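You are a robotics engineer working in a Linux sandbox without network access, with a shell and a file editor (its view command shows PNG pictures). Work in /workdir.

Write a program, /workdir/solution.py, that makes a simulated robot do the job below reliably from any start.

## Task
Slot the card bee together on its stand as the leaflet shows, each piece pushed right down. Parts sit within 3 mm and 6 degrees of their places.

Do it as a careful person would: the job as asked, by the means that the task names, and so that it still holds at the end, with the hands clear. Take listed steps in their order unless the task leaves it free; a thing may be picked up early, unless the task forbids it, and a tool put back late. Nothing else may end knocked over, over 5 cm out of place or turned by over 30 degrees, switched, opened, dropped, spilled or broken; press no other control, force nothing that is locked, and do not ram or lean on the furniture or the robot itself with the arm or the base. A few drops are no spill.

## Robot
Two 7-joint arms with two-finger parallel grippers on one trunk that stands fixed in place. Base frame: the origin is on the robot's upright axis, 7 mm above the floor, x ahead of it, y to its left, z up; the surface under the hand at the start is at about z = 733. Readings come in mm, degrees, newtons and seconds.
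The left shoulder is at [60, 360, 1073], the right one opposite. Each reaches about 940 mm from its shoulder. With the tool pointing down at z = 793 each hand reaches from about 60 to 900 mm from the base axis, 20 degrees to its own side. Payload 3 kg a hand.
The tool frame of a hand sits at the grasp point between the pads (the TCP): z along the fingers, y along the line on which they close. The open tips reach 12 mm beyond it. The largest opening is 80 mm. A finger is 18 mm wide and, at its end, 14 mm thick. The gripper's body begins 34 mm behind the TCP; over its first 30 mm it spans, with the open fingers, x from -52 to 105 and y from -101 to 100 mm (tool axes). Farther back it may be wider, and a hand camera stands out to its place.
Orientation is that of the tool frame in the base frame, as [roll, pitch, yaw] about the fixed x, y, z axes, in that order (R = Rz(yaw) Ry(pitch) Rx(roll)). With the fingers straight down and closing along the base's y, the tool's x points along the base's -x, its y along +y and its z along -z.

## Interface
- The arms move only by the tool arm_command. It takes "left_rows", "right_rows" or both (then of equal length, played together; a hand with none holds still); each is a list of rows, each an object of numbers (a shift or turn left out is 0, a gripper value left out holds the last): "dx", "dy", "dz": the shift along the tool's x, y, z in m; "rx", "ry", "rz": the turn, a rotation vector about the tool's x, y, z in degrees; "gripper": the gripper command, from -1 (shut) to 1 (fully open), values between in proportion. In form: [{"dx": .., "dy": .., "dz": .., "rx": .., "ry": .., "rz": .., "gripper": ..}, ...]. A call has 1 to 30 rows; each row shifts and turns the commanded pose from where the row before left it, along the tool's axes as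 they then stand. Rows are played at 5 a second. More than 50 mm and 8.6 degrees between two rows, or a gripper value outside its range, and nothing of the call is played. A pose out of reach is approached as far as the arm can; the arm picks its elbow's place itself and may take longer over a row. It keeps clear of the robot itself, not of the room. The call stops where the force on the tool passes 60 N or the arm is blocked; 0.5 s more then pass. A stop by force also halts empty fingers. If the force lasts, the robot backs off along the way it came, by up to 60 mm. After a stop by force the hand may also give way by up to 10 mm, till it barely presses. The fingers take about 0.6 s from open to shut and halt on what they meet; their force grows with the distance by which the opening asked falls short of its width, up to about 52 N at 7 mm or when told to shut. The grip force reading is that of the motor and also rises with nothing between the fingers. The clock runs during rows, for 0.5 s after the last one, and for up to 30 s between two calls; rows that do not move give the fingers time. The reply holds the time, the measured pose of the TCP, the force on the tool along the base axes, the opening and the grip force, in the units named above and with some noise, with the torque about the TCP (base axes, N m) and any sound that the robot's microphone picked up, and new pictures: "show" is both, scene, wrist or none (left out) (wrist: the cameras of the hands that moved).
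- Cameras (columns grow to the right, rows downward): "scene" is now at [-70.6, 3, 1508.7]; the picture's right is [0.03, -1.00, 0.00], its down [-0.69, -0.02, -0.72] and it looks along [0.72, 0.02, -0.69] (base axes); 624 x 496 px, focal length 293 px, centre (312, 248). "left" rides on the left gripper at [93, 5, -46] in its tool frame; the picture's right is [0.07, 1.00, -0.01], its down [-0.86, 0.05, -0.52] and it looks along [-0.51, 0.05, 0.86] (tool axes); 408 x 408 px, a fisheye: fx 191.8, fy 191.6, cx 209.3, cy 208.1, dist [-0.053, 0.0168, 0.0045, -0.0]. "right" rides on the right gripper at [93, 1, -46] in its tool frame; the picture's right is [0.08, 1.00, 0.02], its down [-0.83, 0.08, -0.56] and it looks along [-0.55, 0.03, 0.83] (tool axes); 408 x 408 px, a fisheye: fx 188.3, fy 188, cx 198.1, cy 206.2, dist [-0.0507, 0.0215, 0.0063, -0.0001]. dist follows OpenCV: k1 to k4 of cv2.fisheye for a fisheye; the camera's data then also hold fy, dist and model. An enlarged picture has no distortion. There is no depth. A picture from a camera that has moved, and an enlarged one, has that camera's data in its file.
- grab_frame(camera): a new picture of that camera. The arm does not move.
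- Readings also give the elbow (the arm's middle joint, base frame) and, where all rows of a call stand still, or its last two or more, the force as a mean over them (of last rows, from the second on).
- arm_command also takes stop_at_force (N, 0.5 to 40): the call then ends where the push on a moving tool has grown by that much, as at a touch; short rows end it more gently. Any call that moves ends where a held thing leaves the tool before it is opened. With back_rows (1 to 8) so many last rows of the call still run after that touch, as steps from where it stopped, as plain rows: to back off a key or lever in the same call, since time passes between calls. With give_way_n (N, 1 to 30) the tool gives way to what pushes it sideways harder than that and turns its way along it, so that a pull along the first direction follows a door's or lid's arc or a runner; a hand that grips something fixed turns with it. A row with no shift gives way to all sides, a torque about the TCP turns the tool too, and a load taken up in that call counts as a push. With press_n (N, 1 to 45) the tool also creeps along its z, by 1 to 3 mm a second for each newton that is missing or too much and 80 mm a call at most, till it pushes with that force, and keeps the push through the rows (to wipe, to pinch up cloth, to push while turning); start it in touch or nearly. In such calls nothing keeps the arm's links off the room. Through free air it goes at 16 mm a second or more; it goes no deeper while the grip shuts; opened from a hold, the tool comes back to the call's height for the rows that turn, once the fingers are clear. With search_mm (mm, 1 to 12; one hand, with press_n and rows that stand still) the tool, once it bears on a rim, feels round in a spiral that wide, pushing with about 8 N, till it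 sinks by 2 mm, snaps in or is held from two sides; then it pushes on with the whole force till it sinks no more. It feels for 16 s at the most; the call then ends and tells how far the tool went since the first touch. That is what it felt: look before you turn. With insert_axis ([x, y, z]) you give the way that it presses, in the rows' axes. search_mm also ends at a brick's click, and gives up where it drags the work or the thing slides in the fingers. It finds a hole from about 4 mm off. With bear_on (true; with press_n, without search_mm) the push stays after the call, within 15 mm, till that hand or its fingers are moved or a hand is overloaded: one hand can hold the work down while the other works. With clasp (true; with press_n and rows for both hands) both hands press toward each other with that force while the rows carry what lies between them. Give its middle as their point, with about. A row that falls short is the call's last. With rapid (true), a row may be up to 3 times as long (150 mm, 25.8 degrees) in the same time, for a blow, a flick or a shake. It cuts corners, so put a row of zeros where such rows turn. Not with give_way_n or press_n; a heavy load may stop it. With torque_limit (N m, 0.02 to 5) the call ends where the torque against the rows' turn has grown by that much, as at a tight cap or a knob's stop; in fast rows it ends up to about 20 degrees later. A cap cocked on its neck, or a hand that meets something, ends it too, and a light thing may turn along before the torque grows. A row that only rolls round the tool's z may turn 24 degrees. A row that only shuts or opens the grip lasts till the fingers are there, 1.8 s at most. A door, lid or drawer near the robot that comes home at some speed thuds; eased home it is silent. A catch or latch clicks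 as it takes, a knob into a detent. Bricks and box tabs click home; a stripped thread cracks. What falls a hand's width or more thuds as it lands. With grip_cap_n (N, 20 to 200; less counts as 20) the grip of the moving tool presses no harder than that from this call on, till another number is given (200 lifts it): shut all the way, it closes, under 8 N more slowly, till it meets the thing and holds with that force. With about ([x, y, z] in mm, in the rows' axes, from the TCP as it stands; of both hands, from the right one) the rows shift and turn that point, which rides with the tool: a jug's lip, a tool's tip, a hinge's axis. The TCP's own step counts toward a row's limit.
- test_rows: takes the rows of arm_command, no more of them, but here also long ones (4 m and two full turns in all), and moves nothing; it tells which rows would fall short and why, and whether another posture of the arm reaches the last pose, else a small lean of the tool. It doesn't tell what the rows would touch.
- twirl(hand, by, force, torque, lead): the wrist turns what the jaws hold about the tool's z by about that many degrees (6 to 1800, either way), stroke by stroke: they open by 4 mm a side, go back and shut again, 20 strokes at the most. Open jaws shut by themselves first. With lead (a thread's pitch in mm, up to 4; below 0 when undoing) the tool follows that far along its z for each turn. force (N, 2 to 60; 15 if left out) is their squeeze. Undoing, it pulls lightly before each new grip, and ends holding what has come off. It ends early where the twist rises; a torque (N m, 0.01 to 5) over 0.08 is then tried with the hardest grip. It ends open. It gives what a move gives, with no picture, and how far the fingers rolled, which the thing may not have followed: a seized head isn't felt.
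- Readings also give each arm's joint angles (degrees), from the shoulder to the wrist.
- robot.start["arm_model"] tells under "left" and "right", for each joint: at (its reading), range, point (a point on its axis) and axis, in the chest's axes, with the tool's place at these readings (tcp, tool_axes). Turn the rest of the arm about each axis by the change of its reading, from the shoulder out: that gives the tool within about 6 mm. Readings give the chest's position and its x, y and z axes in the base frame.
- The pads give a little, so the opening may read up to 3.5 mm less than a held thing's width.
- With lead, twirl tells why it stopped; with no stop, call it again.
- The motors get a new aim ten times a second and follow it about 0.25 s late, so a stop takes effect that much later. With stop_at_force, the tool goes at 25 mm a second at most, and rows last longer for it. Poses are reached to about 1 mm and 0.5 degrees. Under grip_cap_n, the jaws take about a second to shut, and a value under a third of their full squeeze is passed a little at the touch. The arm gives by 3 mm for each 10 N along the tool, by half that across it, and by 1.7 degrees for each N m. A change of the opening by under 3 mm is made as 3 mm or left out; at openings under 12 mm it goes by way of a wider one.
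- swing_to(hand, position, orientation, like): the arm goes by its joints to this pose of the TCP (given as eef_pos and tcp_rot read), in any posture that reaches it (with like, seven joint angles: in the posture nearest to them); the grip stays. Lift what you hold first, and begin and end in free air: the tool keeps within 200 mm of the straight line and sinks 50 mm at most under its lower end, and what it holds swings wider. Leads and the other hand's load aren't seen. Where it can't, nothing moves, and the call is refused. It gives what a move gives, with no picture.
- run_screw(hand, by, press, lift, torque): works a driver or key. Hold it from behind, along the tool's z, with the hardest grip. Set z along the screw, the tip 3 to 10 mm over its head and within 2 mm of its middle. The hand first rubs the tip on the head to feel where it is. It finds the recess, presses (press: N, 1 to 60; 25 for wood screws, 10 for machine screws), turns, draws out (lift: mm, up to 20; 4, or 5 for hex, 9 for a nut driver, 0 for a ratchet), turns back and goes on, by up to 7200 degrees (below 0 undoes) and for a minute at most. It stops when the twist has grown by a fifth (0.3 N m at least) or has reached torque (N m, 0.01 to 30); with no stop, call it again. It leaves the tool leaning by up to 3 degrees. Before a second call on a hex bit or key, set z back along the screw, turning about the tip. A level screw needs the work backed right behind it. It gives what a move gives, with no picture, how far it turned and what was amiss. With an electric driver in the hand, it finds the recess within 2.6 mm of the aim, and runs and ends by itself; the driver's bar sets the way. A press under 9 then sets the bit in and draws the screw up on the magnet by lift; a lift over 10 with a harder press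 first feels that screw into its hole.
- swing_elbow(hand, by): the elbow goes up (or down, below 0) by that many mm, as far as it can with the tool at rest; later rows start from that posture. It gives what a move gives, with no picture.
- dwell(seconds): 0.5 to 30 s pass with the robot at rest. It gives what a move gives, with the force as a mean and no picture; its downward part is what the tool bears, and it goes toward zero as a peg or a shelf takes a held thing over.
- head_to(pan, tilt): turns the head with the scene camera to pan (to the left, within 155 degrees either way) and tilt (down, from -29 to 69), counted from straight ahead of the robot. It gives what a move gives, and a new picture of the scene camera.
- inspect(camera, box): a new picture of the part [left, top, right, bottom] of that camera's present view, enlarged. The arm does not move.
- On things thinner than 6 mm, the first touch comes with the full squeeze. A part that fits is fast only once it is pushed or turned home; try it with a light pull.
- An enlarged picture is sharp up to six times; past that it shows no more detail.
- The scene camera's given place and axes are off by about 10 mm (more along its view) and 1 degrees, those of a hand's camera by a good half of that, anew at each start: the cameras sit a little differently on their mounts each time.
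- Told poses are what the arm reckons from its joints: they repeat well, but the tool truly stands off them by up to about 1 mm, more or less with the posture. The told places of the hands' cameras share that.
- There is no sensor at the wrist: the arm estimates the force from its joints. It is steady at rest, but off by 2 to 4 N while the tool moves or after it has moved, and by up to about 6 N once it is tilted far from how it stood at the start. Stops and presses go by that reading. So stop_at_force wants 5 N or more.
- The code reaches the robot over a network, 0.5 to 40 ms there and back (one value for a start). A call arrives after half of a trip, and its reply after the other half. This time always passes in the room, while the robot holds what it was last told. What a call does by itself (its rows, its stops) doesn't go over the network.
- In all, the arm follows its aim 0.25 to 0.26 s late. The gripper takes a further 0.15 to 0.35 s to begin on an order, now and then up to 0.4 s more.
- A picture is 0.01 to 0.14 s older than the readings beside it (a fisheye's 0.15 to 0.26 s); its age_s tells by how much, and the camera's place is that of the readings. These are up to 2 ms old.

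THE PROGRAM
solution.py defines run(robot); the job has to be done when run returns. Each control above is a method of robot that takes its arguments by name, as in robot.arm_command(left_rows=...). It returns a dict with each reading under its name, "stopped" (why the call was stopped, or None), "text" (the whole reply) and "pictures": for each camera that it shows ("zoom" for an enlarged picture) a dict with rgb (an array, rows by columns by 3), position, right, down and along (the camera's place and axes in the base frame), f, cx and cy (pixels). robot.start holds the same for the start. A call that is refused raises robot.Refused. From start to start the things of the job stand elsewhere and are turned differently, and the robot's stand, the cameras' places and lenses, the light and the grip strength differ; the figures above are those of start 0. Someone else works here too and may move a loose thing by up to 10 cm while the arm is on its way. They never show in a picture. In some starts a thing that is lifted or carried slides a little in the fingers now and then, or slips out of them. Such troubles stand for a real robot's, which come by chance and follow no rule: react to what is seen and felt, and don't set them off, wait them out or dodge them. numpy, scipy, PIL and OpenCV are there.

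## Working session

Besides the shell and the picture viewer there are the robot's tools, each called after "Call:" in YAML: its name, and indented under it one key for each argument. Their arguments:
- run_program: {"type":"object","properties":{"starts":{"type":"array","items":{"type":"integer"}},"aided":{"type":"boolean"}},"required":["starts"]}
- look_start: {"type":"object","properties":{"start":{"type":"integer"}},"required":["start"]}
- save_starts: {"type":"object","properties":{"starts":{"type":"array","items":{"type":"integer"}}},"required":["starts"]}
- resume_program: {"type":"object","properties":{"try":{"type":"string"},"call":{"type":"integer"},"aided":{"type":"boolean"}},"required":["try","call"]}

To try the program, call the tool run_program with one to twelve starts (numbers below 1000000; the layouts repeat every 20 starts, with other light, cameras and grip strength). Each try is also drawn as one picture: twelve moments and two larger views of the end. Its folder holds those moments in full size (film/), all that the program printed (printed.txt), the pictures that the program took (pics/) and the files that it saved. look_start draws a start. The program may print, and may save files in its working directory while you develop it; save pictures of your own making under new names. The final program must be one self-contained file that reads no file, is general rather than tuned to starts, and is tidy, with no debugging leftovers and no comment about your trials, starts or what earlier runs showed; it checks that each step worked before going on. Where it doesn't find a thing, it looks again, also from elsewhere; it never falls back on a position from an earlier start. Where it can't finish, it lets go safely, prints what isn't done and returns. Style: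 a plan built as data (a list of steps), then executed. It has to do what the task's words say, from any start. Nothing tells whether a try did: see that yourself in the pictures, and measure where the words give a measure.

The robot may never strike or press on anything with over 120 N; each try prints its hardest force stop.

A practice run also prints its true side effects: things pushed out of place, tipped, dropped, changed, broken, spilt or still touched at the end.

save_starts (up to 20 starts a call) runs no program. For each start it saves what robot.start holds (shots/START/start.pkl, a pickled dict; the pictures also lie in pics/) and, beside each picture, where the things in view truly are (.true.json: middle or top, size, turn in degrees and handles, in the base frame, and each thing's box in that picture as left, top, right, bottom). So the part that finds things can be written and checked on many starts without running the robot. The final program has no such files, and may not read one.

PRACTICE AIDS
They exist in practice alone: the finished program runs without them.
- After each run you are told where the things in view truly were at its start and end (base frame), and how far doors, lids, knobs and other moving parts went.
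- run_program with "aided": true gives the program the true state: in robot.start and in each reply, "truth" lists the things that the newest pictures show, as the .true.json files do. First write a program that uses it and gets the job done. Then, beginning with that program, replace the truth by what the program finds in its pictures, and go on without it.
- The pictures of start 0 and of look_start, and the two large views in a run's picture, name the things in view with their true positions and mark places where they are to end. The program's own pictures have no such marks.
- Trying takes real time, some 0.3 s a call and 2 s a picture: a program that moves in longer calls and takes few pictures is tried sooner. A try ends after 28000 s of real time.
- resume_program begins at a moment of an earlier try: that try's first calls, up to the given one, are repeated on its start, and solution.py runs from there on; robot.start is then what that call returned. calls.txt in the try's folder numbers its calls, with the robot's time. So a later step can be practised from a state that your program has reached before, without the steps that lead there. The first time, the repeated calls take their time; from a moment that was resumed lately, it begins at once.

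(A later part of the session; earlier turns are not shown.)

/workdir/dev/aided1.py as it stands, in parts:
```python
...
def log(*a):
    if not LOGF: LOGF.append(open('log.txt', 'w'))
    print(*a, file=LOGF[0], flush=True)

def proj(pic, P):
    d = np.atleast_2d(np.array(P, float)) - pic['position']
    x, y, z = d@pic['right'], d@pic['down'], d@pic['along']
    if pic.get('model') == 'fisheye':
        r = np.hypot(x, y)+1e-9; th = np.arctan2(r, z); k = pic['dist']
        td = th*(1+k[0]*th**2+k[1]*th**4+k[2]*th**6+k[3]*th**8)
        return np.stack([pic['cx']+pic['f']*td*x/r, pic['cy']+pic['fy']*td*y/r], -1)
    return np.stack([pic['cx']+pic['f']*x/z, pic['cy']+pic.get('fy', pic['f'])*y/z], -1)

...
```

View /workdir/pics/m.png

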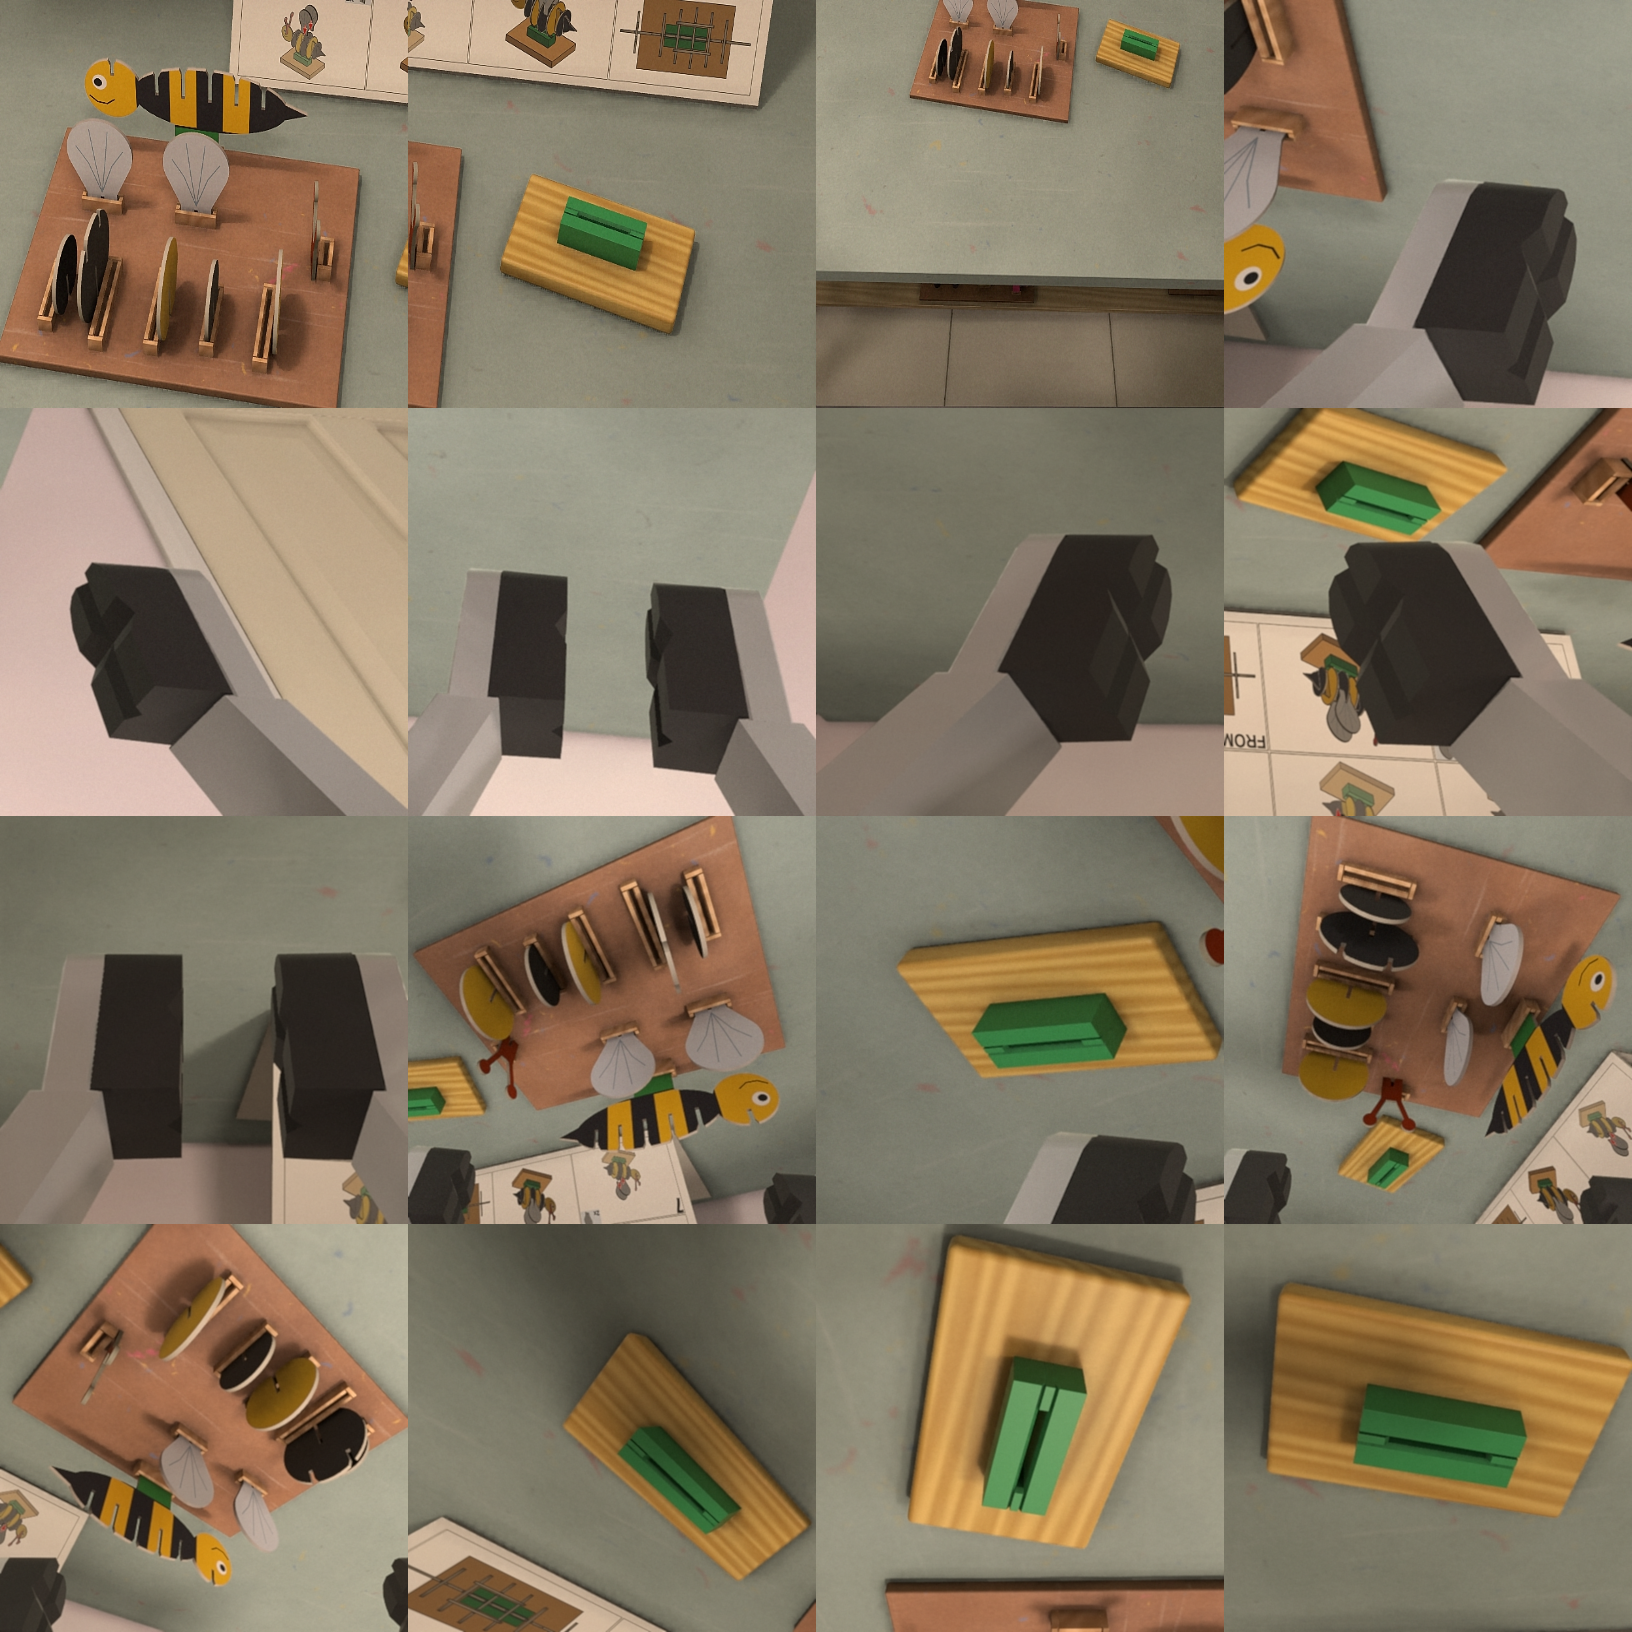

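```bash
cd /workdir && python -c "
import pickle,cv2,numpy as np,glob
A=[];B=[]
for f in sorted(glob.glob('runs/012*/log.pkl')):
    L=pickle.load(open(f,'rb'))
    A.append(cv2.resize(L[4]['pic']['rgb'],(400,318),interpolation=cv2.INTER_AREA)); B.append(cv2.resize(L[3]['pic']['rgb'],(400,318),interpolation=cv2.INTER_AREA))
ims=A+B
cv2.imwrite('pics/m.png',np.vstack([np.hstack(ims[i:i+4]) for i in range(0,16,4)])[...,::-1])
"
```

```text
(no output)
```

View /workdir/pics/m.png

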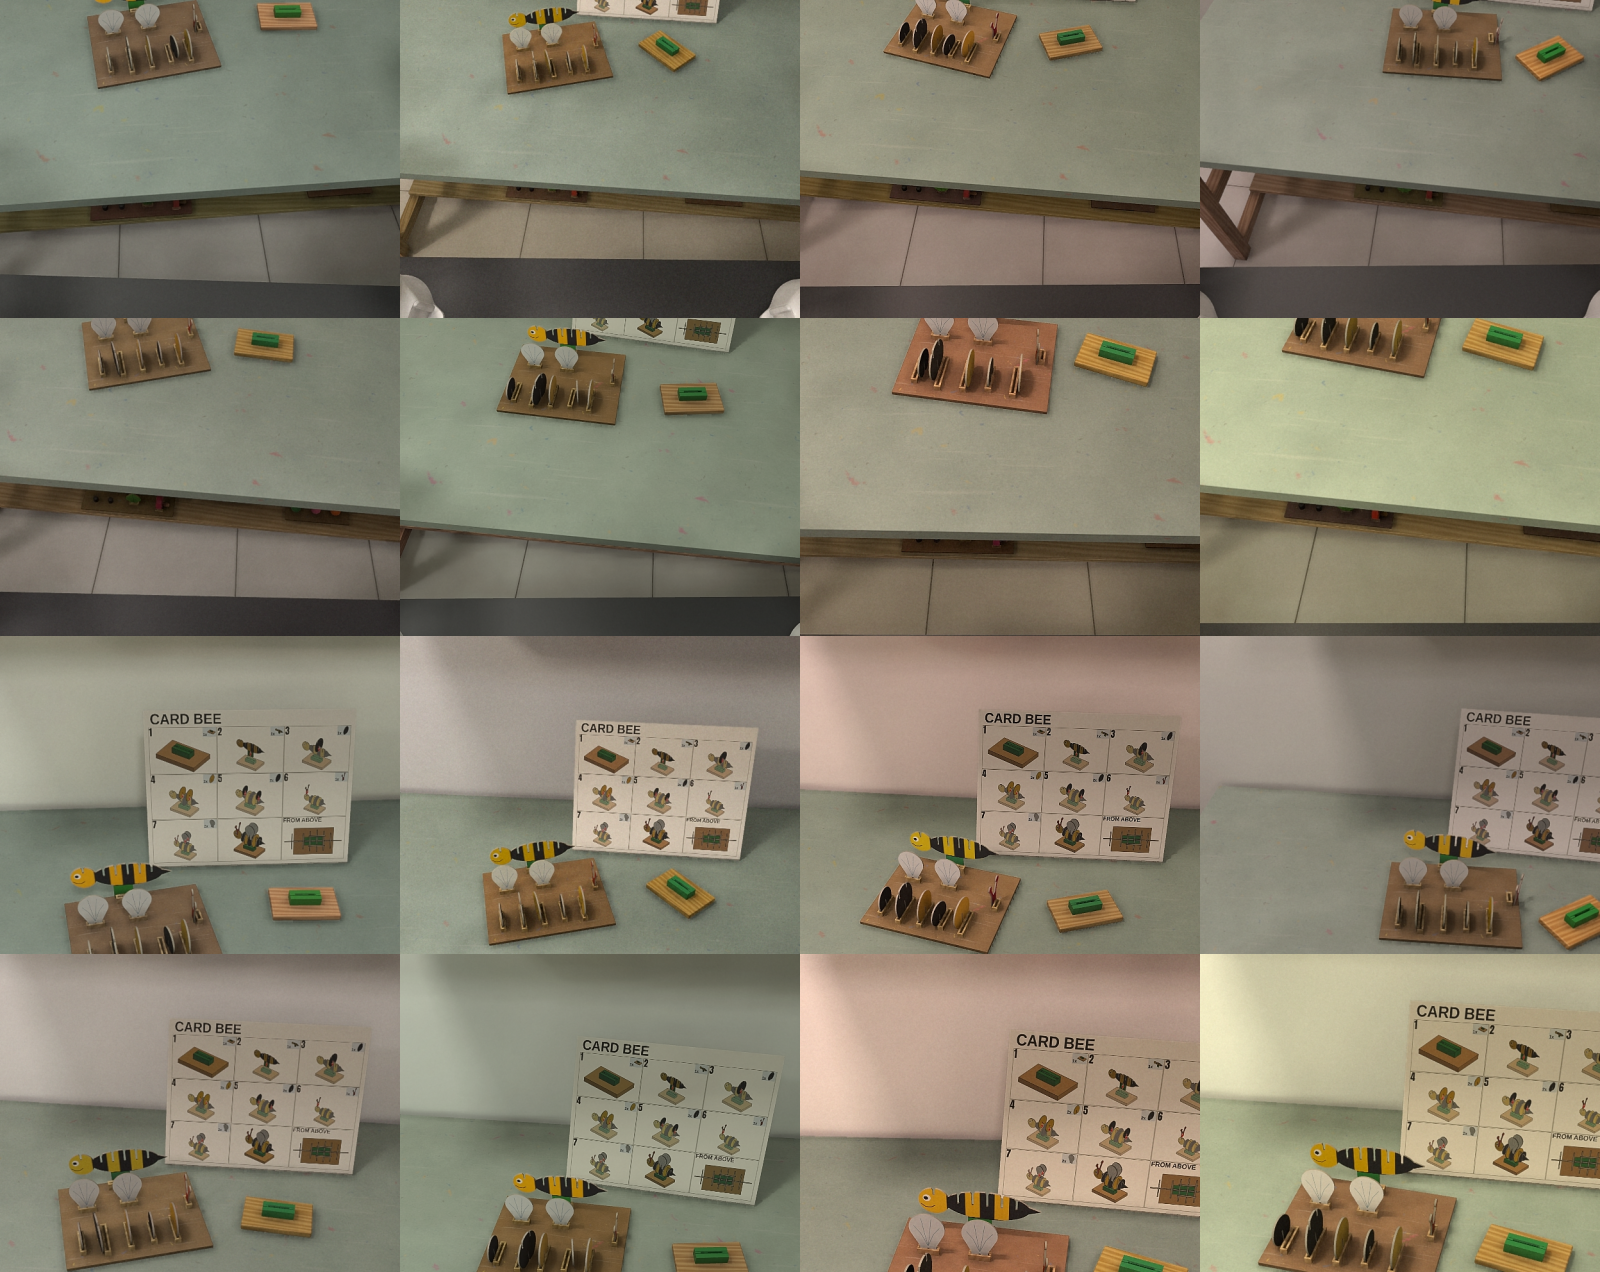

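```bash
mkdir -p /workdir/src && cd /workdir/src && cat > a_geometry.py <<'EOF'
"""Slots the card bee together on its stand, in the order of the leaflet.

One arm works, the other lends its camera as a second eye. Every thing is found by fitting a
model of its outline to the pictures. Lengths are in mm and angles in degrees; a pose is a
4 x 4 matrix. The job is the list PLAN at the end of this file.
"""
import itertools
from collections import namedtuple

import cv2
import numpy as np
from scipy.spatial.transform import Rotation


class Trouble(Exception):
    """A step did not work out."""


# ---------------------------------------------------------------------------- poses

UP = np.array([0.0, 0.0, 1.0])


def shift(x=0.0, y=0.0, z=0.0):
    pose = np.eye(4)
    pose[:3, 3] = x, y, z
    return pose


def turn(axis, degrees):
    pose = np.eye(4)
    pose[:3, :3] = Rotation.from_euler(axis, degrees, degrees=True).as_matrix()
    return pose


def poses_from(steps):
    """The pose for each row of three shifts and a rotation vector."""
    steps = np.asarray(steps, float)
    poses = np.zeros(steps.shape[:-1] + (4, 4))
    poses[..., :3, :3] = Rotation.from_rotvec(steps[..., 3:], degrees=True).as_matrix()
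    poses[..., :3, 3] = steps[..., :3]
    poses[..., 3, 3] = 1
    return poses


def step_between(start, end):
    """Shifts and rotation vector that lead from one pose to another, in the axes of the first."""
    step = np.linalg.inv(start) @ end
    return np.r_[step[:3, 3], Rotation.from_matrix(step[:3, :3]).as_rotvec(degrees=True)]


def poses_along(start, end, length, angle):
    """Poses on the straight way to `end`, no more than `length` and `angle` apart."""
    step = step_between(start, end)
    count = int(np.ceil(max(norm(step[:3]) / length, norm(step[3:]) / angle, 1)))
    return list(start @ poses_from(np.outer(np.arange(1, count + 1) / count, step)))


def moved(pose, points):
    return np.asarray(points, float) @ pose[:3, :3].T + pose[:3, 3]


def norm(vectors):
    return np.linalg.norm(vectors, axis=-1)


def unit(vectors):
    return vectors / np.maximum(norm(vectors), 1e-9)[..., None]


def heading_of(vector):
    return np.degrees(np.arctan2(vector[1], vector[0]))


def towards(heading):
    return turn("z", heading)[:3, 0]


def wrapped(degrees):
    return (degrees + 180) % 360 - 180


# ---------------------------------------------------------------------------- shapes

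TABLE, WOOD, GREEN, YELLOW, BLACK, RED, WHITE, ANY = range(8)
CUT = 255
CARD = 3.0

# Points on a shape's surface: the normal of their face, the way into that face, and its colour.
Marks = namedtuple("Marks", "points normals inward colours")


def marks(points, normal, inward, colour):
    return Marks(points, np.broadcast_to(normal, points.shape), np.broadcast_to(inward, points.shape),
                 np.broadcast_to(colour, len(points)))


def joined(several):
    return Marks(*(np.concatenate(column) for column in zip(*several)))


class Box:
    """A block between bounds in x, y and z."""

    def __init__(self, x, y, z, colour=ANY, spacing=4.0):
        self.low, self.high = np.sort([x, y, z], axis=1).T.astype(float)
        edges, faces, axes = [], [], np.eye(3)
        middle, half = (self.low + self.high) / 2, (self.high - self.low) / 2

        def ticks(axis, step):
            count = max(2, round(2 * half[axis] / step))
            return np.outer((np.arange(count) + 0.5) / count * 2 - 1, half * axes[axis])

        for (a, b, c), sign in itertools.product(itertools.permutations(range(3)), (-1, 1)):
            normal = sign * axes[a]
            centre = middle + half * normal
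            for inward in (axes[b], -axes[b]):
                edges.append(marks(centre - half * inward + ticks(c, spacing), normal, inward, colour))
            if b < c:
                grid = ticks(b, 2 * spacing)[:, None] + ticks(c, 2 * spacing)
                faces.append(marks(centre + grid.reshape(-1, 3), normal, 0.0, colour))
        self.edges, self.faces = joined(edges), joined(faces)

    def distance(self, points):
        beyond = np.maximum(self.low - points, points - self.high)
        return norm(np.maximum(beyond, 0)) + np.minimum(beyond.max(axis=-1), 0)

    def crossing(self, eye, points):
        """The shares of the way at which the lines from `eye` to the points enter and leave the bounds."""
        rays = points - eye + 1e-9
        first, second = (self.low + 0.2 - eye) / rays, (self.high - 0.2 - eye) / rays
        return (np.maximum(np.minimum(first, second).max(axis=1), 0),
                np.minimum(np.maximum(first, second).min(axis=1), 1))

    def hit(self, eye, points):
        """The share of the way at which each line of sight is blocked; 1 where it is free."""
        enter, leave = self.crossing(eye, points)
        return np.where(enter < leave, enter, 1.0)


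class Card(Box):
    """A flat piece in the x-z plane, made by painting and cutting polygons in turn."""

    GRAIN = 0.125

    def __init__(self, layers):
        corners = np.vstack([polygon for _, polygon in layers])
        self.origin = corners.min(axis=0) - 4
        paint = np.full((np.ptp(corners, axis=0)[::-1] / self.GRAIN + 64).astype(int), CUT, np.uint8)
        for colour, polygon in layers:
            cv2.fillPoly(paint, [np.rint((polygon - self.origin) / self.GRAIN).astype(np.int32)], colour)
        solid = np.uint8(paint != CUT)
        self.field = self.GRAIN * (cv2.distanceTransform(1 - solid, cv2.DIST_L2, 5)
                                   - cv2.distanceTransform(solid, cv2.DIST_L2, 5))
        rows, columns = np.nonzero(self.field[::28, ::28] < -0.7)
        inner, inner_colours = self.lifted(np.c_[columns, rows] * 28), paint[rows * 28, columns * 28]
        rim, rim_inward = self.outline(solid)
        patches = [(colour, *self.outline(np.uint8(paint == colour))) for colour in np.unique(paint)[:-1]]
        edges, faces = [], []
        for normal in np.array([[0.0, 1, 0], [0.0, -1, 0]]):
            offset = normal * CARD / 2
            edges.append(marks(rim + offset, -rim_inward, -normal, ANY))
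            edges += [marks(points + offset, normal, inward, colour) for colour, points, inward in patches]
            faces.append(marks(inner + offset, normal, 0.0, inner_colours))
        self.edges, self.faces = joined(edges), joined(faces)
        self.low, self.high = self.edges.points.min(axis=0), self.edges.points.max(axis=0)

    def lifted(self, cells):
        return np.insert(cells * self.GRAIN + self.origin, 1, 0.0, axis=1)

    def outline(self, mask):
        """Points along the border of a mask, and the way into the mask at each."""
        points, along = [], []
        for contour in cv2.findContours(mask, cv2.RETR_LIST, cv2.CHAIN_APPROX_NONE)[0]:
            line = self.lifted(contour[:, 0])
            points.append(line[6::14])
            along.append((np.roll(line, -6, axis=0) - np.roll(line, 6, axis=0))[6::14])
        return np.vstack(points), unit(np.cross([0, 1, 0], np.vstack(along)))

    def flat_distance(self, points):
        cells = np.rint((points[..., ::2] - self.origin) / self.GRAIN).astype(int)
        inside = np.clip(cells, 0, np.array(self.field.shape[::-1]) - 1)
        return self.field[inside[..., 1], inside[..., 0]] + norm(cells - inside) * self.GRAIN

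    def distance(self, points):
        beyond = np.stack([self.flat_distance(points), np.abs(points[..., 1]) - CARD / 2], axis=-1)
        return norm(np.maximum(beyond, 0)) + np.minimum(beyond.max(axis=-1), 0)

    def hit(self, eye, points):
        enter, leave = self.crossing(eye, points)
        near = np.flatnonzero(enter < leave)
        shares = np.linspace(enter[near], leave[near], 12)[..., None]
        near = near[(self.flat_distance(eye + shares * (points[near] - eye)) < -0.3).any(axis=0)]
        result = np.ones(len(points))
        result[near] = enter[near]
        return result


class Shape:
    """Solids that are fast to each other."""

    def __init__(self, name, *solids):
        self.name, self.solids = name, solids
        self.edges = joined([solid.edges for solid in solids])
        self.faces = joined([solid.faces for solid in solids])
        points = np.vstack([self.edges.points, self.faces.points])
        self.skin = points[np.unique(np.rint(points / 2), axis=0, return_index=True)[1]]
        self.middle = self.faces.points.mean(axis=0)
        self.low, self.high = points.min(axis=0), points.max(axis=0)

    def distance(self, points):
        return np.min([solid.distance(points) for solid in self.solids], axis=0)

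    def hit(self, eye, points):
        return np.min([solid.hit(eye, points) for solid in self.solids], axis=0)


def oval(x, z, half_width, half_height):
    angles = np.radians(np.arange(0, 360, 3))
    return np.c_[x + half_width * np.cos(angles), z + half_height * np.sin(angles)]


def oblong(x0, x1, z0, z1):
    return np.array([(x0, z0), (x1, z0), (x1, z1), (x0, z1)], float)


def mirrored(half):
    return np.array(half + [(-x, z) for x, z in reversed(half)], float)


def slot(x, end, mouth):
    """The cut for an upright slot with a chamfered mouth."""
    out = np.sign(mouth - end)
    return CUT, mirrored([(1.8, end), (1.8, mouth - 4 * out), (5.8, mouth + 4 * out)]) + (x, 0)


def disc(name, colour, radius, *more):
    flat = -0.86 * radius
    return Shape(name, Card([(colour, np.maximum(oval(0, 0, radius, radius), (-radius, flat))),
                             slot(0, 0, flat), *more]))


def holder(x, y, length, across):
    """The rails and end blocks that hold one piece upright on the rack."""
    half = length / 2
    spans = [((-half - 4, half + 4), (side * 2.25, side * 5.25)) for side in (-1, 1)]
    spans += [((side * half, side * (half + 4)), (-2.25, 2.25)) for side in (-1, 1)]
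    return [Box(np.add(x, span[across]), np.add(y, span[1 - across]), (8, 24), WOOD, 5) for span in spans]


ABDOMEN = oval(0, 0, 70, 27)
BODY = Shape("body", Card([
    (GREEN, np.array([(-32, 0), (-32, -59), (-30, -61), (6, -61), (8, -59), (8, 0)])),
    (YELLOW, oval(-90, 0, 25, 25)), (BLACK, np.maximum(ABDOMEN, (-67.5, -27))),
    (BLACK, np.array([(66, -7), (87, 0), (66, 7)])),
    *((YELLOW, np.clip(ABDOMEN, (x - 12, -27), (x + 12, 27))[np.abs(ABDOMEN[:, 0] - x) < 15]) for x in (-24, 24)),
    *(slot(x, 0, 27 * np.sqrt(1 - (x / 70) ** 2)) for x in (-48, -24, 0, 24, 48)), slot(-88, 12, 25)]))
LARGE_DISC = disc("large black disc", BLACK, 38, slot(-17, 22, 34), slot(17, 22, 34))
YELLOW_DISC = disc("yellow disc", YELLOW, 34)
SMALL_DISC = disc("small black disc", BLACK, 27)
FEELERS = Shape("feeler piece", Card([
    (RED, mirrored([(11, -12), (11, 18), (21.5, 42), (16.5, 43), (5.5, 18)])),
    (RED, oval(-19, 43, 7, 7)), (RED, oval(19, 43, 7, 7)), slot(0, 0, -12)]))
WING = Shape("wing", Card([
    (WHITE, mirrored([(13.5, -12), (13.5, 2), (25.5, 25)])), (WHITE, oval(0, 39, 29, 29)), slot(0, 0, -12)]))

# What stands on the rack: the piece, where its holder is, the holder's length, and whether it runs along y.
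STOCK = [(BODY, -9, 95, 42, 0), (WING, -85, 35, 29, 0), (WING, 0, 35, 29, 0), (FEELERS, 118, 10, 24, 1),
         (YELLOW_DISC, -15, -62, 62, 1), (YELLOW_DISC, 75, -62, 62, 1), (LARGE_DISC, -60, -62, 68, 1),
         (SMALL_DISC, -105, -62, 52, 1), (SMALL_DISC, 30, -62, 52, 1)]
RACK = Shape("rack", Box((-140, 140), (-117.5, 117.5), (0, 8), WOOD, 5),
             *(box for _, *place in STOCK for box in holder(*place)))
STAND = Shape("stand", Box((-70, 70), (-45, 45), (0, 14), WOOD, 4), Box((-33, 33), (-14, 14), (14, 32), GREEN, 2))

PAD = Shape("pad", Box((-9, 9), (0, 9), (-8, 12), BLACK, 0.7))
FINGER = Shape("finger", Box((-9, 9), (0, 14.5), (-8, 12)), Box((-10, 10), (6, 21), (-13, -5)),
               Box((-10, 10), (9, 26), (-34, -13)))
PALM = Shape("palm", Box((-23, 23), (-102, 102), (-60, -34)), Box((-54, 34), (-102, 102), (-110, -56)),
             Box((-55, 55), (-55, 55), (-260, -100)), Box((72, 116), (-22, 26), (-85, -36)),
             Box((30, 100), (-8, 12), (-125, -70)))
EOF
cat > b_vision.py <<'EOF'


# ---------------------------------------------------------------------------- what is where

class Frame:
    """A pose that rides on another frame, or stands in the base frame."""

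    def __init__(self, parent=None, local=None):
        self.parent = parent
        self.local = np.eye(4) if local is None else local

    @property
    def pose(self):
        return self.local if self.parent is None else self.parent.pose @ self.local

    @property
    def place(self):
        return self.pose[:3, 3]

    def put(self, pose, parent):
        self.parent = parent
        self.local = pose if parent is None else np.linalg.inv(parent.pose) @ pose

    def rides_on(self, frame):
        return self is frame or (self.parent is not None and self.parent.rides_on(frame))


class Size:
    """The factor by which things are larger than their shapes."""

    value = 1.0


class Part(Frame):
    """A thing in the room."""

    def __init__(self, shape, size=Size, parent=None, local=None):
        super().__init__(parent, local)
        self.shape, self.size = shape, size

    def outside(self, points):
        return moved(self.pose, np.multiply(points, self.size.value))

    def inside(self, points):
        return moved(np.linalg.inv(self.pose), points) / self.size.value

    def distance(self, points):
        return self.shape.distance(self.inside(points)) * self.size.value

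    def hit(self, eye, points):
        return self.shape.hit(self.inside(eye), self.inside(points))

    @property
    def middle(self):
        return self.outside(self.shape.middle)

    @property
    def skin(self):
        return self.outside(self.shape.skin)


# ---------------------------------------------------------------------------- pictures

# Each colour as logarithms, measured against the table: red to green, green to blue, brightness;
# then how widely each of the three varies.
PALETTE = {
    TABLE: ((0.00, 0.00, -0.15), (0.025, 0.05, 0.35)),
    WOOD: ((0.42, 0.35, -0.40), (0.12, 0.22, 0.45)),
    GREEN: ((-0.65, 0.55, -0.45), (0.22, 0.22, 0.45)),
    YELLOW: ((0.35, 1.30, -0.35), (0.10, 0.35, 0.45)),
    BLACK: ((0.12, -0.03, -1.35), (0.09, 0.12, 0.35)),
    RED: ((1.10, 0.25, -1.30), (0.25, 0.25, 0.50)),
    WHITE: ((0.13, -0.05, -0.05), (0.045, 0.08, 0.35)),
}


def sample(image, pixels):
    """The image's values at these places (last axis: column, row); zero outside it."""
    flat = np.float32(pixels).reshape(-1, 2)
    padded = np.resize(flat, (len(flat) // 1024 + 1, 1024, 2))
    values = cv2.remap(image, padded, None, cv2.INTER_LINEAR)
    return values.reshape((-1,) + image.shape[2:])[:len(flat)].reshape(pixels.shape[:-1] + image.shape[2:])


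def pixels_of(lens, local):
    """Where points, given in a camera's axes, show in its picture."""
    if lens.get("model") == "fisheye":
        angle = np.arctan2(norm(local[..., :2]), local[..., 2])
        flat = unit(local[..., :2]) * (angle * np.polyval([*lens["dist"][::-1], 1], angle ** 2))[..., None]
    else:
        flat = local[..., :2] / np.maximum(local[..., 2:], 1.0)
    return flat * (lens["f"], lens.get("fy", lens["f"])) + (lens["cx"], lens["cy"])


def camera_pose(picture):
    pose = shift(*picture["position"])
    pose[:3, :3] = Rotation.from_matrix(np.c_[picture["right"], picture["down"], picture["along"]]).as_matrix()
    return pose


class Camera:
    """What is learnt about one camera: how it sits on its mount, and how the table looks to it."""

    def __init__(self):
        self.mount = Frame()
        self.table_tint = None


class View:
    """One picture, with the hands as they stood; `stance` is the error of the arm that held the camera."""

    def __init__(self, picture, camera, stance, hands):
        self.lens, self.camera, self.stance, self.hands = picture, camera, stance, hands
        self.told = camera_pose(picture)
        self.image = np.log(cv2.GaussianBlur(np.float32(picture["rgb"]), (0, 0), 0.7) + 8)
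        self.extent = np.array(self.image.shape[1::-1])
        self.known_colours = None

    @property
    def pose(self):
        return self.stance.local @ self.told @ self.camera.mount.local

    @property
    def eye(self):
        return self.pose[:3, 3]

    def pixels(self, points):
        return pixels_of(self.lens, moved(np.linalg.inv(self.pose), points))

    def frames(self, pixels):
        return ((pixels > 3) & (pixels < self.extent - 4)).all(axis=-1)

    def shows(self, points, things):
        """Which of the points are in the picture and behind none of the things."""
        seen = self.frames(self.pixels(points))
        for thing in things:
            seen[seen] = thing.hit(self.eye, points[seen]) == 1
        return seen

    def tints(self):
        red, green, blue = cv2.split(self.image)
        return cv2.merge([red - green, green - blue, green])

    @property
    def colours(self):
        """For each colour, a map of how likely each pixel has it."""
        if self.known_colours is None:
            tints = self.tints() - np.float32(self.camera.table_tint)
            odds = np.array([(1 + (((tints - np.float32(mean)) / np.float32(spread)) ** 2).sum(axis=-1) / 6) ** -4.5
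                             / np.float32(np.prod(spread)) for mean, spread in PALETTE.values()])
            self.known_colours = odds / (odds.sum(axis=0) + 1e-4)
        return self.known_colours

    def colour_at(self, colours, pixels):
        cells = np.clip(np.rint(pixels).astype(int), 0, self.extent - 1)
        return self.colours[colours, cells[..., 1], cells[..., 0]]


# ---------------------------------------------------------------------------- fitting outlines

# Edge points of a part in one view: the pixels by which each moves across its edge per mm of each
# base axis, and the offsets and strengths of the picture's edges nearby.
Matches = namedtuple("Matches", "part view points gains offsets strengths")


def match_edges(part, view, things, reach):
    """Looks for the picture's edges within `reach` mm of the part's visible edges."""
    edges, axes = part.shape.edges, part.pose[:3, :3]
    points, normals = part.outside(edges.points), edges.normals @ axes.T
    keep = (unit(view.eye - points) * normals).sum(axis=1) > 0.2
    keep[keep] = view.shows(points[keep] + 0.3 * normals[keep], things)
    points, normals, colours = points[keep], normals[keep], edges.colours[keep]
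    inward = edges.inward[keep] @ axes.T
    pixels = view.pixels(points)
    slopes = (view.pixels(points[:, None] + 0.01 * np.eye(3)) - pixels[:, None]) / 0.01
    along = unit(np.einsum("nij,ni->nj", slopes, np.cross(normals, inward)))
    across = along[:, ::-1] * (1, -1)
    across *= -np.sign(np.einsum("nij,ni,nj->n", slopes, inward, across))[:, None]
    gains = np.einsum("nij,nj->ni", slopes, across)

    half = int(np.clip(reach * norm(gains).max(initial=0), 5, 70)) + 3
    steps = np.arange(-half, half + 1.0)
    lines = pixels[:, None] + steps[:, None] * across[:, None]
    profile = sum(sample(view.image, lines + side * along[:, None]) for side in (-1.5, 0, 1.5)) / 3
    contrast = norm(profile[:, 2:] - profile[:, :-2]) * view.frames(lines[:, 1:-1])
    before, peak, after = contrast[:, :-2], contrast[:, 1:-1], contrast[:, 2:]
    strengths = ((peak > before) & (peak >= after)) * peak ** 2 / (peak ** 2 + 0.12 ** 2)
    offsets = steps[2:-2] + np.clip((after - before) / (2 * (2 * peak - before - after) + 1e-9), -0.5, 0.5)
    own = view.colour_at(np.minimum(colours, ANY - 1)[:, None], lines)
    strengths *= np.where(colours[:, None] == ANY, 0.6, 0.15 + 0.85 * own[:, :-4] * (1 - 0.5 * own[:, 4:]))
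    best = np.argsort(-strengths, axis=1)[:, :5]
    return Matches(part, view, points, gains,
                   np.take_along_axis(offsets, best, 1), np.take_along_axis(strengths, best, 1))


def leverage(found, frame):
    """How far the matched points move across their edges for each shift and turn of the frame."""
    if isinstance(frame, Size):
        return (found.gains * (found.points - found.part.place)).sum(1, keepdims=True) * (found.part.size is frame)
    sign, pose = float(found.part.rides_on(frame)), frame.pose
    if frame is found.view.camera.mount:
        sign, pose = -1.0, found.view.pose
    elif frame is found.view.stance:
        sign = -1.0
    arms = np.radians(np.cross(found.points - pose[:3, 3], found.gains))
    return sign * np.hstack([found.gains @ pose[:3, :3], arms @ pose[:3, :3]])


def best_change(levers, offsets, strengths, done, starts):
    """The change, in units of its spread, that lays most model edges on picture edges."""
    levers, offsets, strengths = np.float32(levers), np.float32(offsets), np.float32(strengths)

    def weigh(changes, blur):
        misses = offsets - (np.float32(changes) @ levers.T)[..., None]
        weights = strengths * np.exp(-np.minimum(0.5 * (misses / blur) ** 2, 20))
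        total = weights.sum(axis=-1) + 0.1
        merit = 0.3 * np.log(total).sum(axis=-1) - 0.5 * ((changes + done) ** 2).sum(axis=-1)
        return merit, 1 - 0.1 / total, (weights * misses).sum(axis=-1) / total

    changes = starts
    for blur, keep in ((4.0, 24), (2.5, 16), (1.5, 8), (0.8, 4))[0 if len(starts) > 1 else 2:]:
        changes = changes[np.argsort(-weigh(changes, blur)[0])[:keep]]
        for _ in range(4):
            _, trust, pull = weigh(changes, blur)
            stiffness = 0.3 / blur ** 2 * (levers.T * trust[:, None]) @ levers + np.eye(len(done))
            force = 0.3 / blur ** 2 * pull @ levers - changes - done
            changes = changes + np.linalg.solve(stiffness, force[..., None])[..., 0]
    return changes[np.argmax(weigh(changes, 0.8)[0])]


def fit(sights, free, things, reach, tries=200):
    """Moves the free frames, each within its spreads, till the parts' edges lie on those of the views."""
    free = {frame: np.atleast_1d(spread).astype(float) for frame, spread in free.items()}
    spreads = np.concatenate(list(free.values()))
    used = spreads > 0
    done = np.zeros(used.sum())
    for starts, span in ((tries, reach), (1, 1.0)):
        found = [match_edges(part, view, things + view.hands, span) for part, view in sights]
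        levers = np.vstack([np.hstack([leverage(one, frame) for frame in free]) for one in found]) * spreads
        guesses = np.random.default_rng(0).normal(size=(starts, len(done))) * np.linspace(0, 1.2, starts)[:, None]
        change = np.zeros(len(spreads))
        change[used] = best_change(levers[:, used], np.vstack([one.offsets for one in found]),
                                   np.vstack([one.strengths for one in found]), done, guesses)
        done += change[used]
        for frame, step in zip(free, np.split(change * spreads, np.cumsum([len(s) for s in free.values()]))):
            if isinstance(frame, Size):
                frame.value *= 1 + step[0]
            else:
                frame.local = frame.local @ poses_from(step)


def agreement(part, views, things):
    """The share of the part's visible edges that the views bear out."""
    found = [match_edges(part, view, things + view.hands, 0) for view in views]
    borne = np.concatenate([((np.abs(one.offsets) < np.maximum(1.3, 0.4 * norm(one.gains))[:, None])
                             * np.minimum(one.strengths / 0.3, 1)).max(axis=1) for one in found])
    return borne.sum() / (len(borne) + 5)


# ---------------------------------------------------------------------------- searching by colour

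class Evidence:
    """What a view says for and against a new thing of each colour, given the things already known."""

    CELL = 3

    def __init__(self, view, things):
        self.view = view
        lens, size = view.lens, view.extent // self.CELL
        self.maps = np.array([cv2.resize(2 * chance - 1, size, interpolation=cv2.INTER_AREA)
                              for chance in view.colours])
        columns, rows = np.meshgrid(*((np.arange(count) + 0.5) * self.CELL - 0.5 for count in size))
        rays = unit(np.dstack([columns - lens["cx"], rows - lens["cy"], np.full(rows.shape, lens["f"])]))
        ends = moved(view.pose, 3000 * rays.reshape(-1, 3))
        self.depth = np.full(rows.shape, 3000.0)
        for thing in things + view.hands:
            depth = 3000 * thing.hit(view.eye, ends).reshape(rows.shape)
            self.depth = np.minimum(self.depth, depth)
            for colour in np.unique(np.minimum(thing.shape.faces.colours, WHITE)):
                self.maps[colour][depth < 3000] = np.minimum(self.maps[colour][depth < 3000], 0)

    def score(self, faces, poses):
        """For each pose, the share of the faces that shows in the right colour, less that in a wrong one."""
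        local = np.float32(np.linalg.inv(self.view.pose) @ poses)
        axes = local[:, :3, :3].transpose(0, 2, 1)
        points = np.float32(faces.points) @ axes + local[:, None, :3, 3]
        depth = norm(points)
        facing = np.maximum(-(np.float32(faces.normals) @ axes * points).sum(axis=-1) / depth, 0)
        pixels = pixels_of(self.view.lens, points)
        inside = self.view.frames(pixels)
        columns, rows = np.moveaxis(np.int32(pixels * inside[..., None] / self.CELL), -1, 0)
        seen = inside & (depth < self.depth[rows, columns] + 3)
        return (self.maps[faces.colours, rows, columns] * facing * seen).mean(axis=1)


def search(part, evidence, guesses, spread, count=3):
    """The poses near the guesses, best first and apart from each other, that suit the colours best."""
    random = np.random.default_rng(0)
    order = random.permutation(len(part.shape.faces.points))
    faces = Marks(*(column[order] for column in part.shape.faces))
    faces = faces._replace(points=faces.points * part.size.value)
    centre = shift(*part.shape.middle * part.size.value)
    corners = np.c_[faces.points[:12], np.ones(12)].T

    def ranked(poses, points, keep):
        some = Marks(*(column[:points] for column in faces))
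        return poses[np.argsort(-sum(one.score(some, poses) for one in evidence))[:keep]]

    def apart(poses, gap, keep):
        chosen = []
        while len(poses) and len(chosen) < keep:
            chosen.append(poses[0])
            poses = poses[np.linalg.norm((poses - poses[0]) @ corners, axis=1).mean(axis=1) > gap]
        return np.array(chosen)

    poses = apart(ranked(guesses, 80, 400), 10, 6 * count)
    for share in (1.0, 0.7, 0.5, 0.35, 0.25, 0.15):
        steps = poses_from(random.normal(size=(60, 6)) * np.multiply(spread, share) * (np.arange(60) > 0)[:, None])
        poses = (poses[:, None] @ centre @ steps @ np.linalg.inv(centre)).reshape(-1, 4, 4)
        poses = apart(ranked(poses, 300, len(poses)), 6, max(count, round(6 * count * share)))
    return poses[:count]
EOF
cat > ../dev/ld.py <<'EOF'
import glob, pickle, sys, time
for f in sorted(glob.glob('/workdir/src/[a-b]_*.py')): exec(compile(open(f).read(), f, 'exec'))
np.set_printoptions(precision=2, suppress=True, linewidth=170)
def tool_pose(r,h):
    T=shift(*r[h+'_eef_pos']); T[:3,:3]=Rotation.from_euler('xyz',r[h+'_tcp_rot'],degrees=True).as_matrix(); return T
def hands_of(r, own):
    o=[]
    for h in ('left','right'):
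        T=tool_pose(r,h); w=r[h+'_grip_width']
        o+=[Part(FINGER,local=T@turn('z',a)@shift(y=w/2)) for a in (0,180)]
        if h!=own: o.append(Part(PALM,local=T))
    return o
def draw(view, parts, things, sc=2, hands=True):
    im=cv2.resize(view.lens['rgb'],None,fx=sc,fy=sc,interpolation=cv2.INTER_CUBIC)
    im=np.uint8(255*(im/255.)**0.8)
    for p in parts:
        m=match_edges(p,view,things+(view.hands if hands else []),0)
        ok=((np.abs(m.offsets)<np.maximum(1.3,.4*norm(m.gains))[:,None])*m.strengths).max(axis=1,initial=0)>0.2
        for (u,v),o in zip((view.pixels(m.points)+.5)*sc-.5,ok):
            cv2.circle(im,(int(u*16),int(v*16)),12,(0,255,255) if o else (255,0,255),-1,cv2.LINE_AA,4)
    return im
def show(ims, cols, name='m'):
    h=max(i.shape[0] for i in ims); w=max(i.shape[1] for i in ims)
    W=np.zeros((h*((len(ims)+cols-1)//cols),w*cols,3),np.uint8)
    for k,i in enumerate(ims): W[k//cols*h:k//cols*h+i.shape[0],k%cols*w:k%cols*w+i.shape[1]]=i
    cv2.imwrite(f'/workdir/pics/{name}.png',W[...,::-1])
EOF
cd ../dev && cat > t_pad.py <<'EOF'
from ld import *
ims=[]
for f in sorted(glob.glob('../runs/012*/log.pkl')):
    L=pickle.load(open(f,'rb'))
    for h in ('left','right'):
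        cam=Camera(); S=[]
        l=[l for l in L if l['hand']==h and l['tag']=='stand'][0]
        cam.table_tint=np.median(View(l['pic'],cam,Frame(),[]).tints().reshape(-1,3),axis=0)
        for l in L:
            if l['hand']==h and l['tag']=='finger':
                v=View(l['pic'],cam,Frame(),[]); T=tool_pose(l['read'],h); w=l['read'][h+'_grip_width']
                S+=[(Part(PAD,local=T@turn('z',a)@shift(y=w/2)),v) for a in (0,180)]
        t=time.time()
        fit(S,{cam.mount:[4,4,5,.5,.5,.5]},[],10,400)
        print(f[-16:-8],h,step_between(np.eye(4),cam.mount.local),np.array([agreement(p,[v],[]) for p,v in S]),time.time()-t)
        ims+=[draw(S[i][1],[S[i][0],S[i+1][0]],[],1.3) for i in (0,2,4)]
print({k:v for k,v in l['pic'].items() if k!='rgb'})
show(ims[:6],3)
EOF
python t_pad.py
```

```text
_start20 left [ 2.14 -0.7  -4.36  0.14  0.48  0.1 ] [0.   0.36 0.3  0.   0.48 0.25] 0.14885783195495605
_start20 right [ 3.19 -1.52 -2.4   0.54  0.46  0.28] [0.   0.21 0.31 0.   0.33 0.29] 0.14252233505249023
_start21 left [-0.49  2.43 -0.89 -0.57 -0.1   0.31] [0.   0.65 0.65 0.   0.54 0.55] 0.1417522430419922
_start21 right [ 3.31 -4.12 -2.16 -0.9  -0.16 -0.21] [0.   0.61 0.57 0.   0.55 0.55] 0.13983893394470215
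_start22 left [-2.42 -0.93 -4.05 -0.88 -0.19  0.12] [0.   0.3  0.29 0.   0.33 0.34] 0.14043092727661133
_start22 right [ 6.86  2.56  6.99  0.57 -0.12  0.05] [0.   0.26 0.34 0.   0.38 0.32] 0.14033889770507812
_start24 left [ 3.72  1.03 -1.29 -0.05 -0.34 -0.  ] [0.   0.47 0.59 0.   0.6  0.55] 0.13782453536987305
_start24 right [ 2.62 -5.37 -7.67 -0.61  0.08  0.26] [0.   0.57 0.58 0.   0.58 0.51] 0.1399991512298584
_start26 left [ 2.22 -5.71  4.21 -0.87  0.3  -0.31] [0.   0.63 0.64 0.   0.63 0.64] 0.14180636405944824
_start26 right [ 0.44  1.04  1.49 -0.31 -1.14  0.12] [0.   0.44 0.56 0.   0.53 0.52] 0.1427469253540039
_start29 left [-1.51 -1.81 -1.   -0.51 -0.36 -0.12] [0.   0.54 0.61 0.   0.63 0.52] 0.1386408805847168
_start29 right [-2.35 -5.83 -1.16 -0.23 -1.01  0.49] [0.   0.32 0.31 0.   0.27 0.32] 0.13779640197753906
_start32 left [-2.84 -7.67 -2.4  -0.52  0.37  0.67] [0.   0.49 0.58 0.   0.57 0.65] 0.13673162460327148
_start32 right [-3.2   0.2   3.09 -0.44 -0.37 -0.36] [0.   0.55 0.47 0.   0.6  0.62] 0.1390836238861084
_start37 left [ 0.14 -0.44 -7.   -0.7  -0.02  0.01] [0.   0.59 0.61 0.   0.51 0.56] 0.14519309997558594
_start37 right [-1.77 -0.17  1.65 -0.64 -0.    0.28] [0.   0.59 0.5  0.   0.52 0.57] 0.13885903358459473
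{'position': array([ 546.5, -175.3,  949.3]), 'right': array([0.22, 0.97, 0.04]), 'down': array([ 0.79, -0.21,  0.58]), 'along': array([ 0.58, -0.1 , -0.81]), 'f': 520.3, 'cx': 203.8, 'cy': 192.5, 'age_s': 0.186}
```

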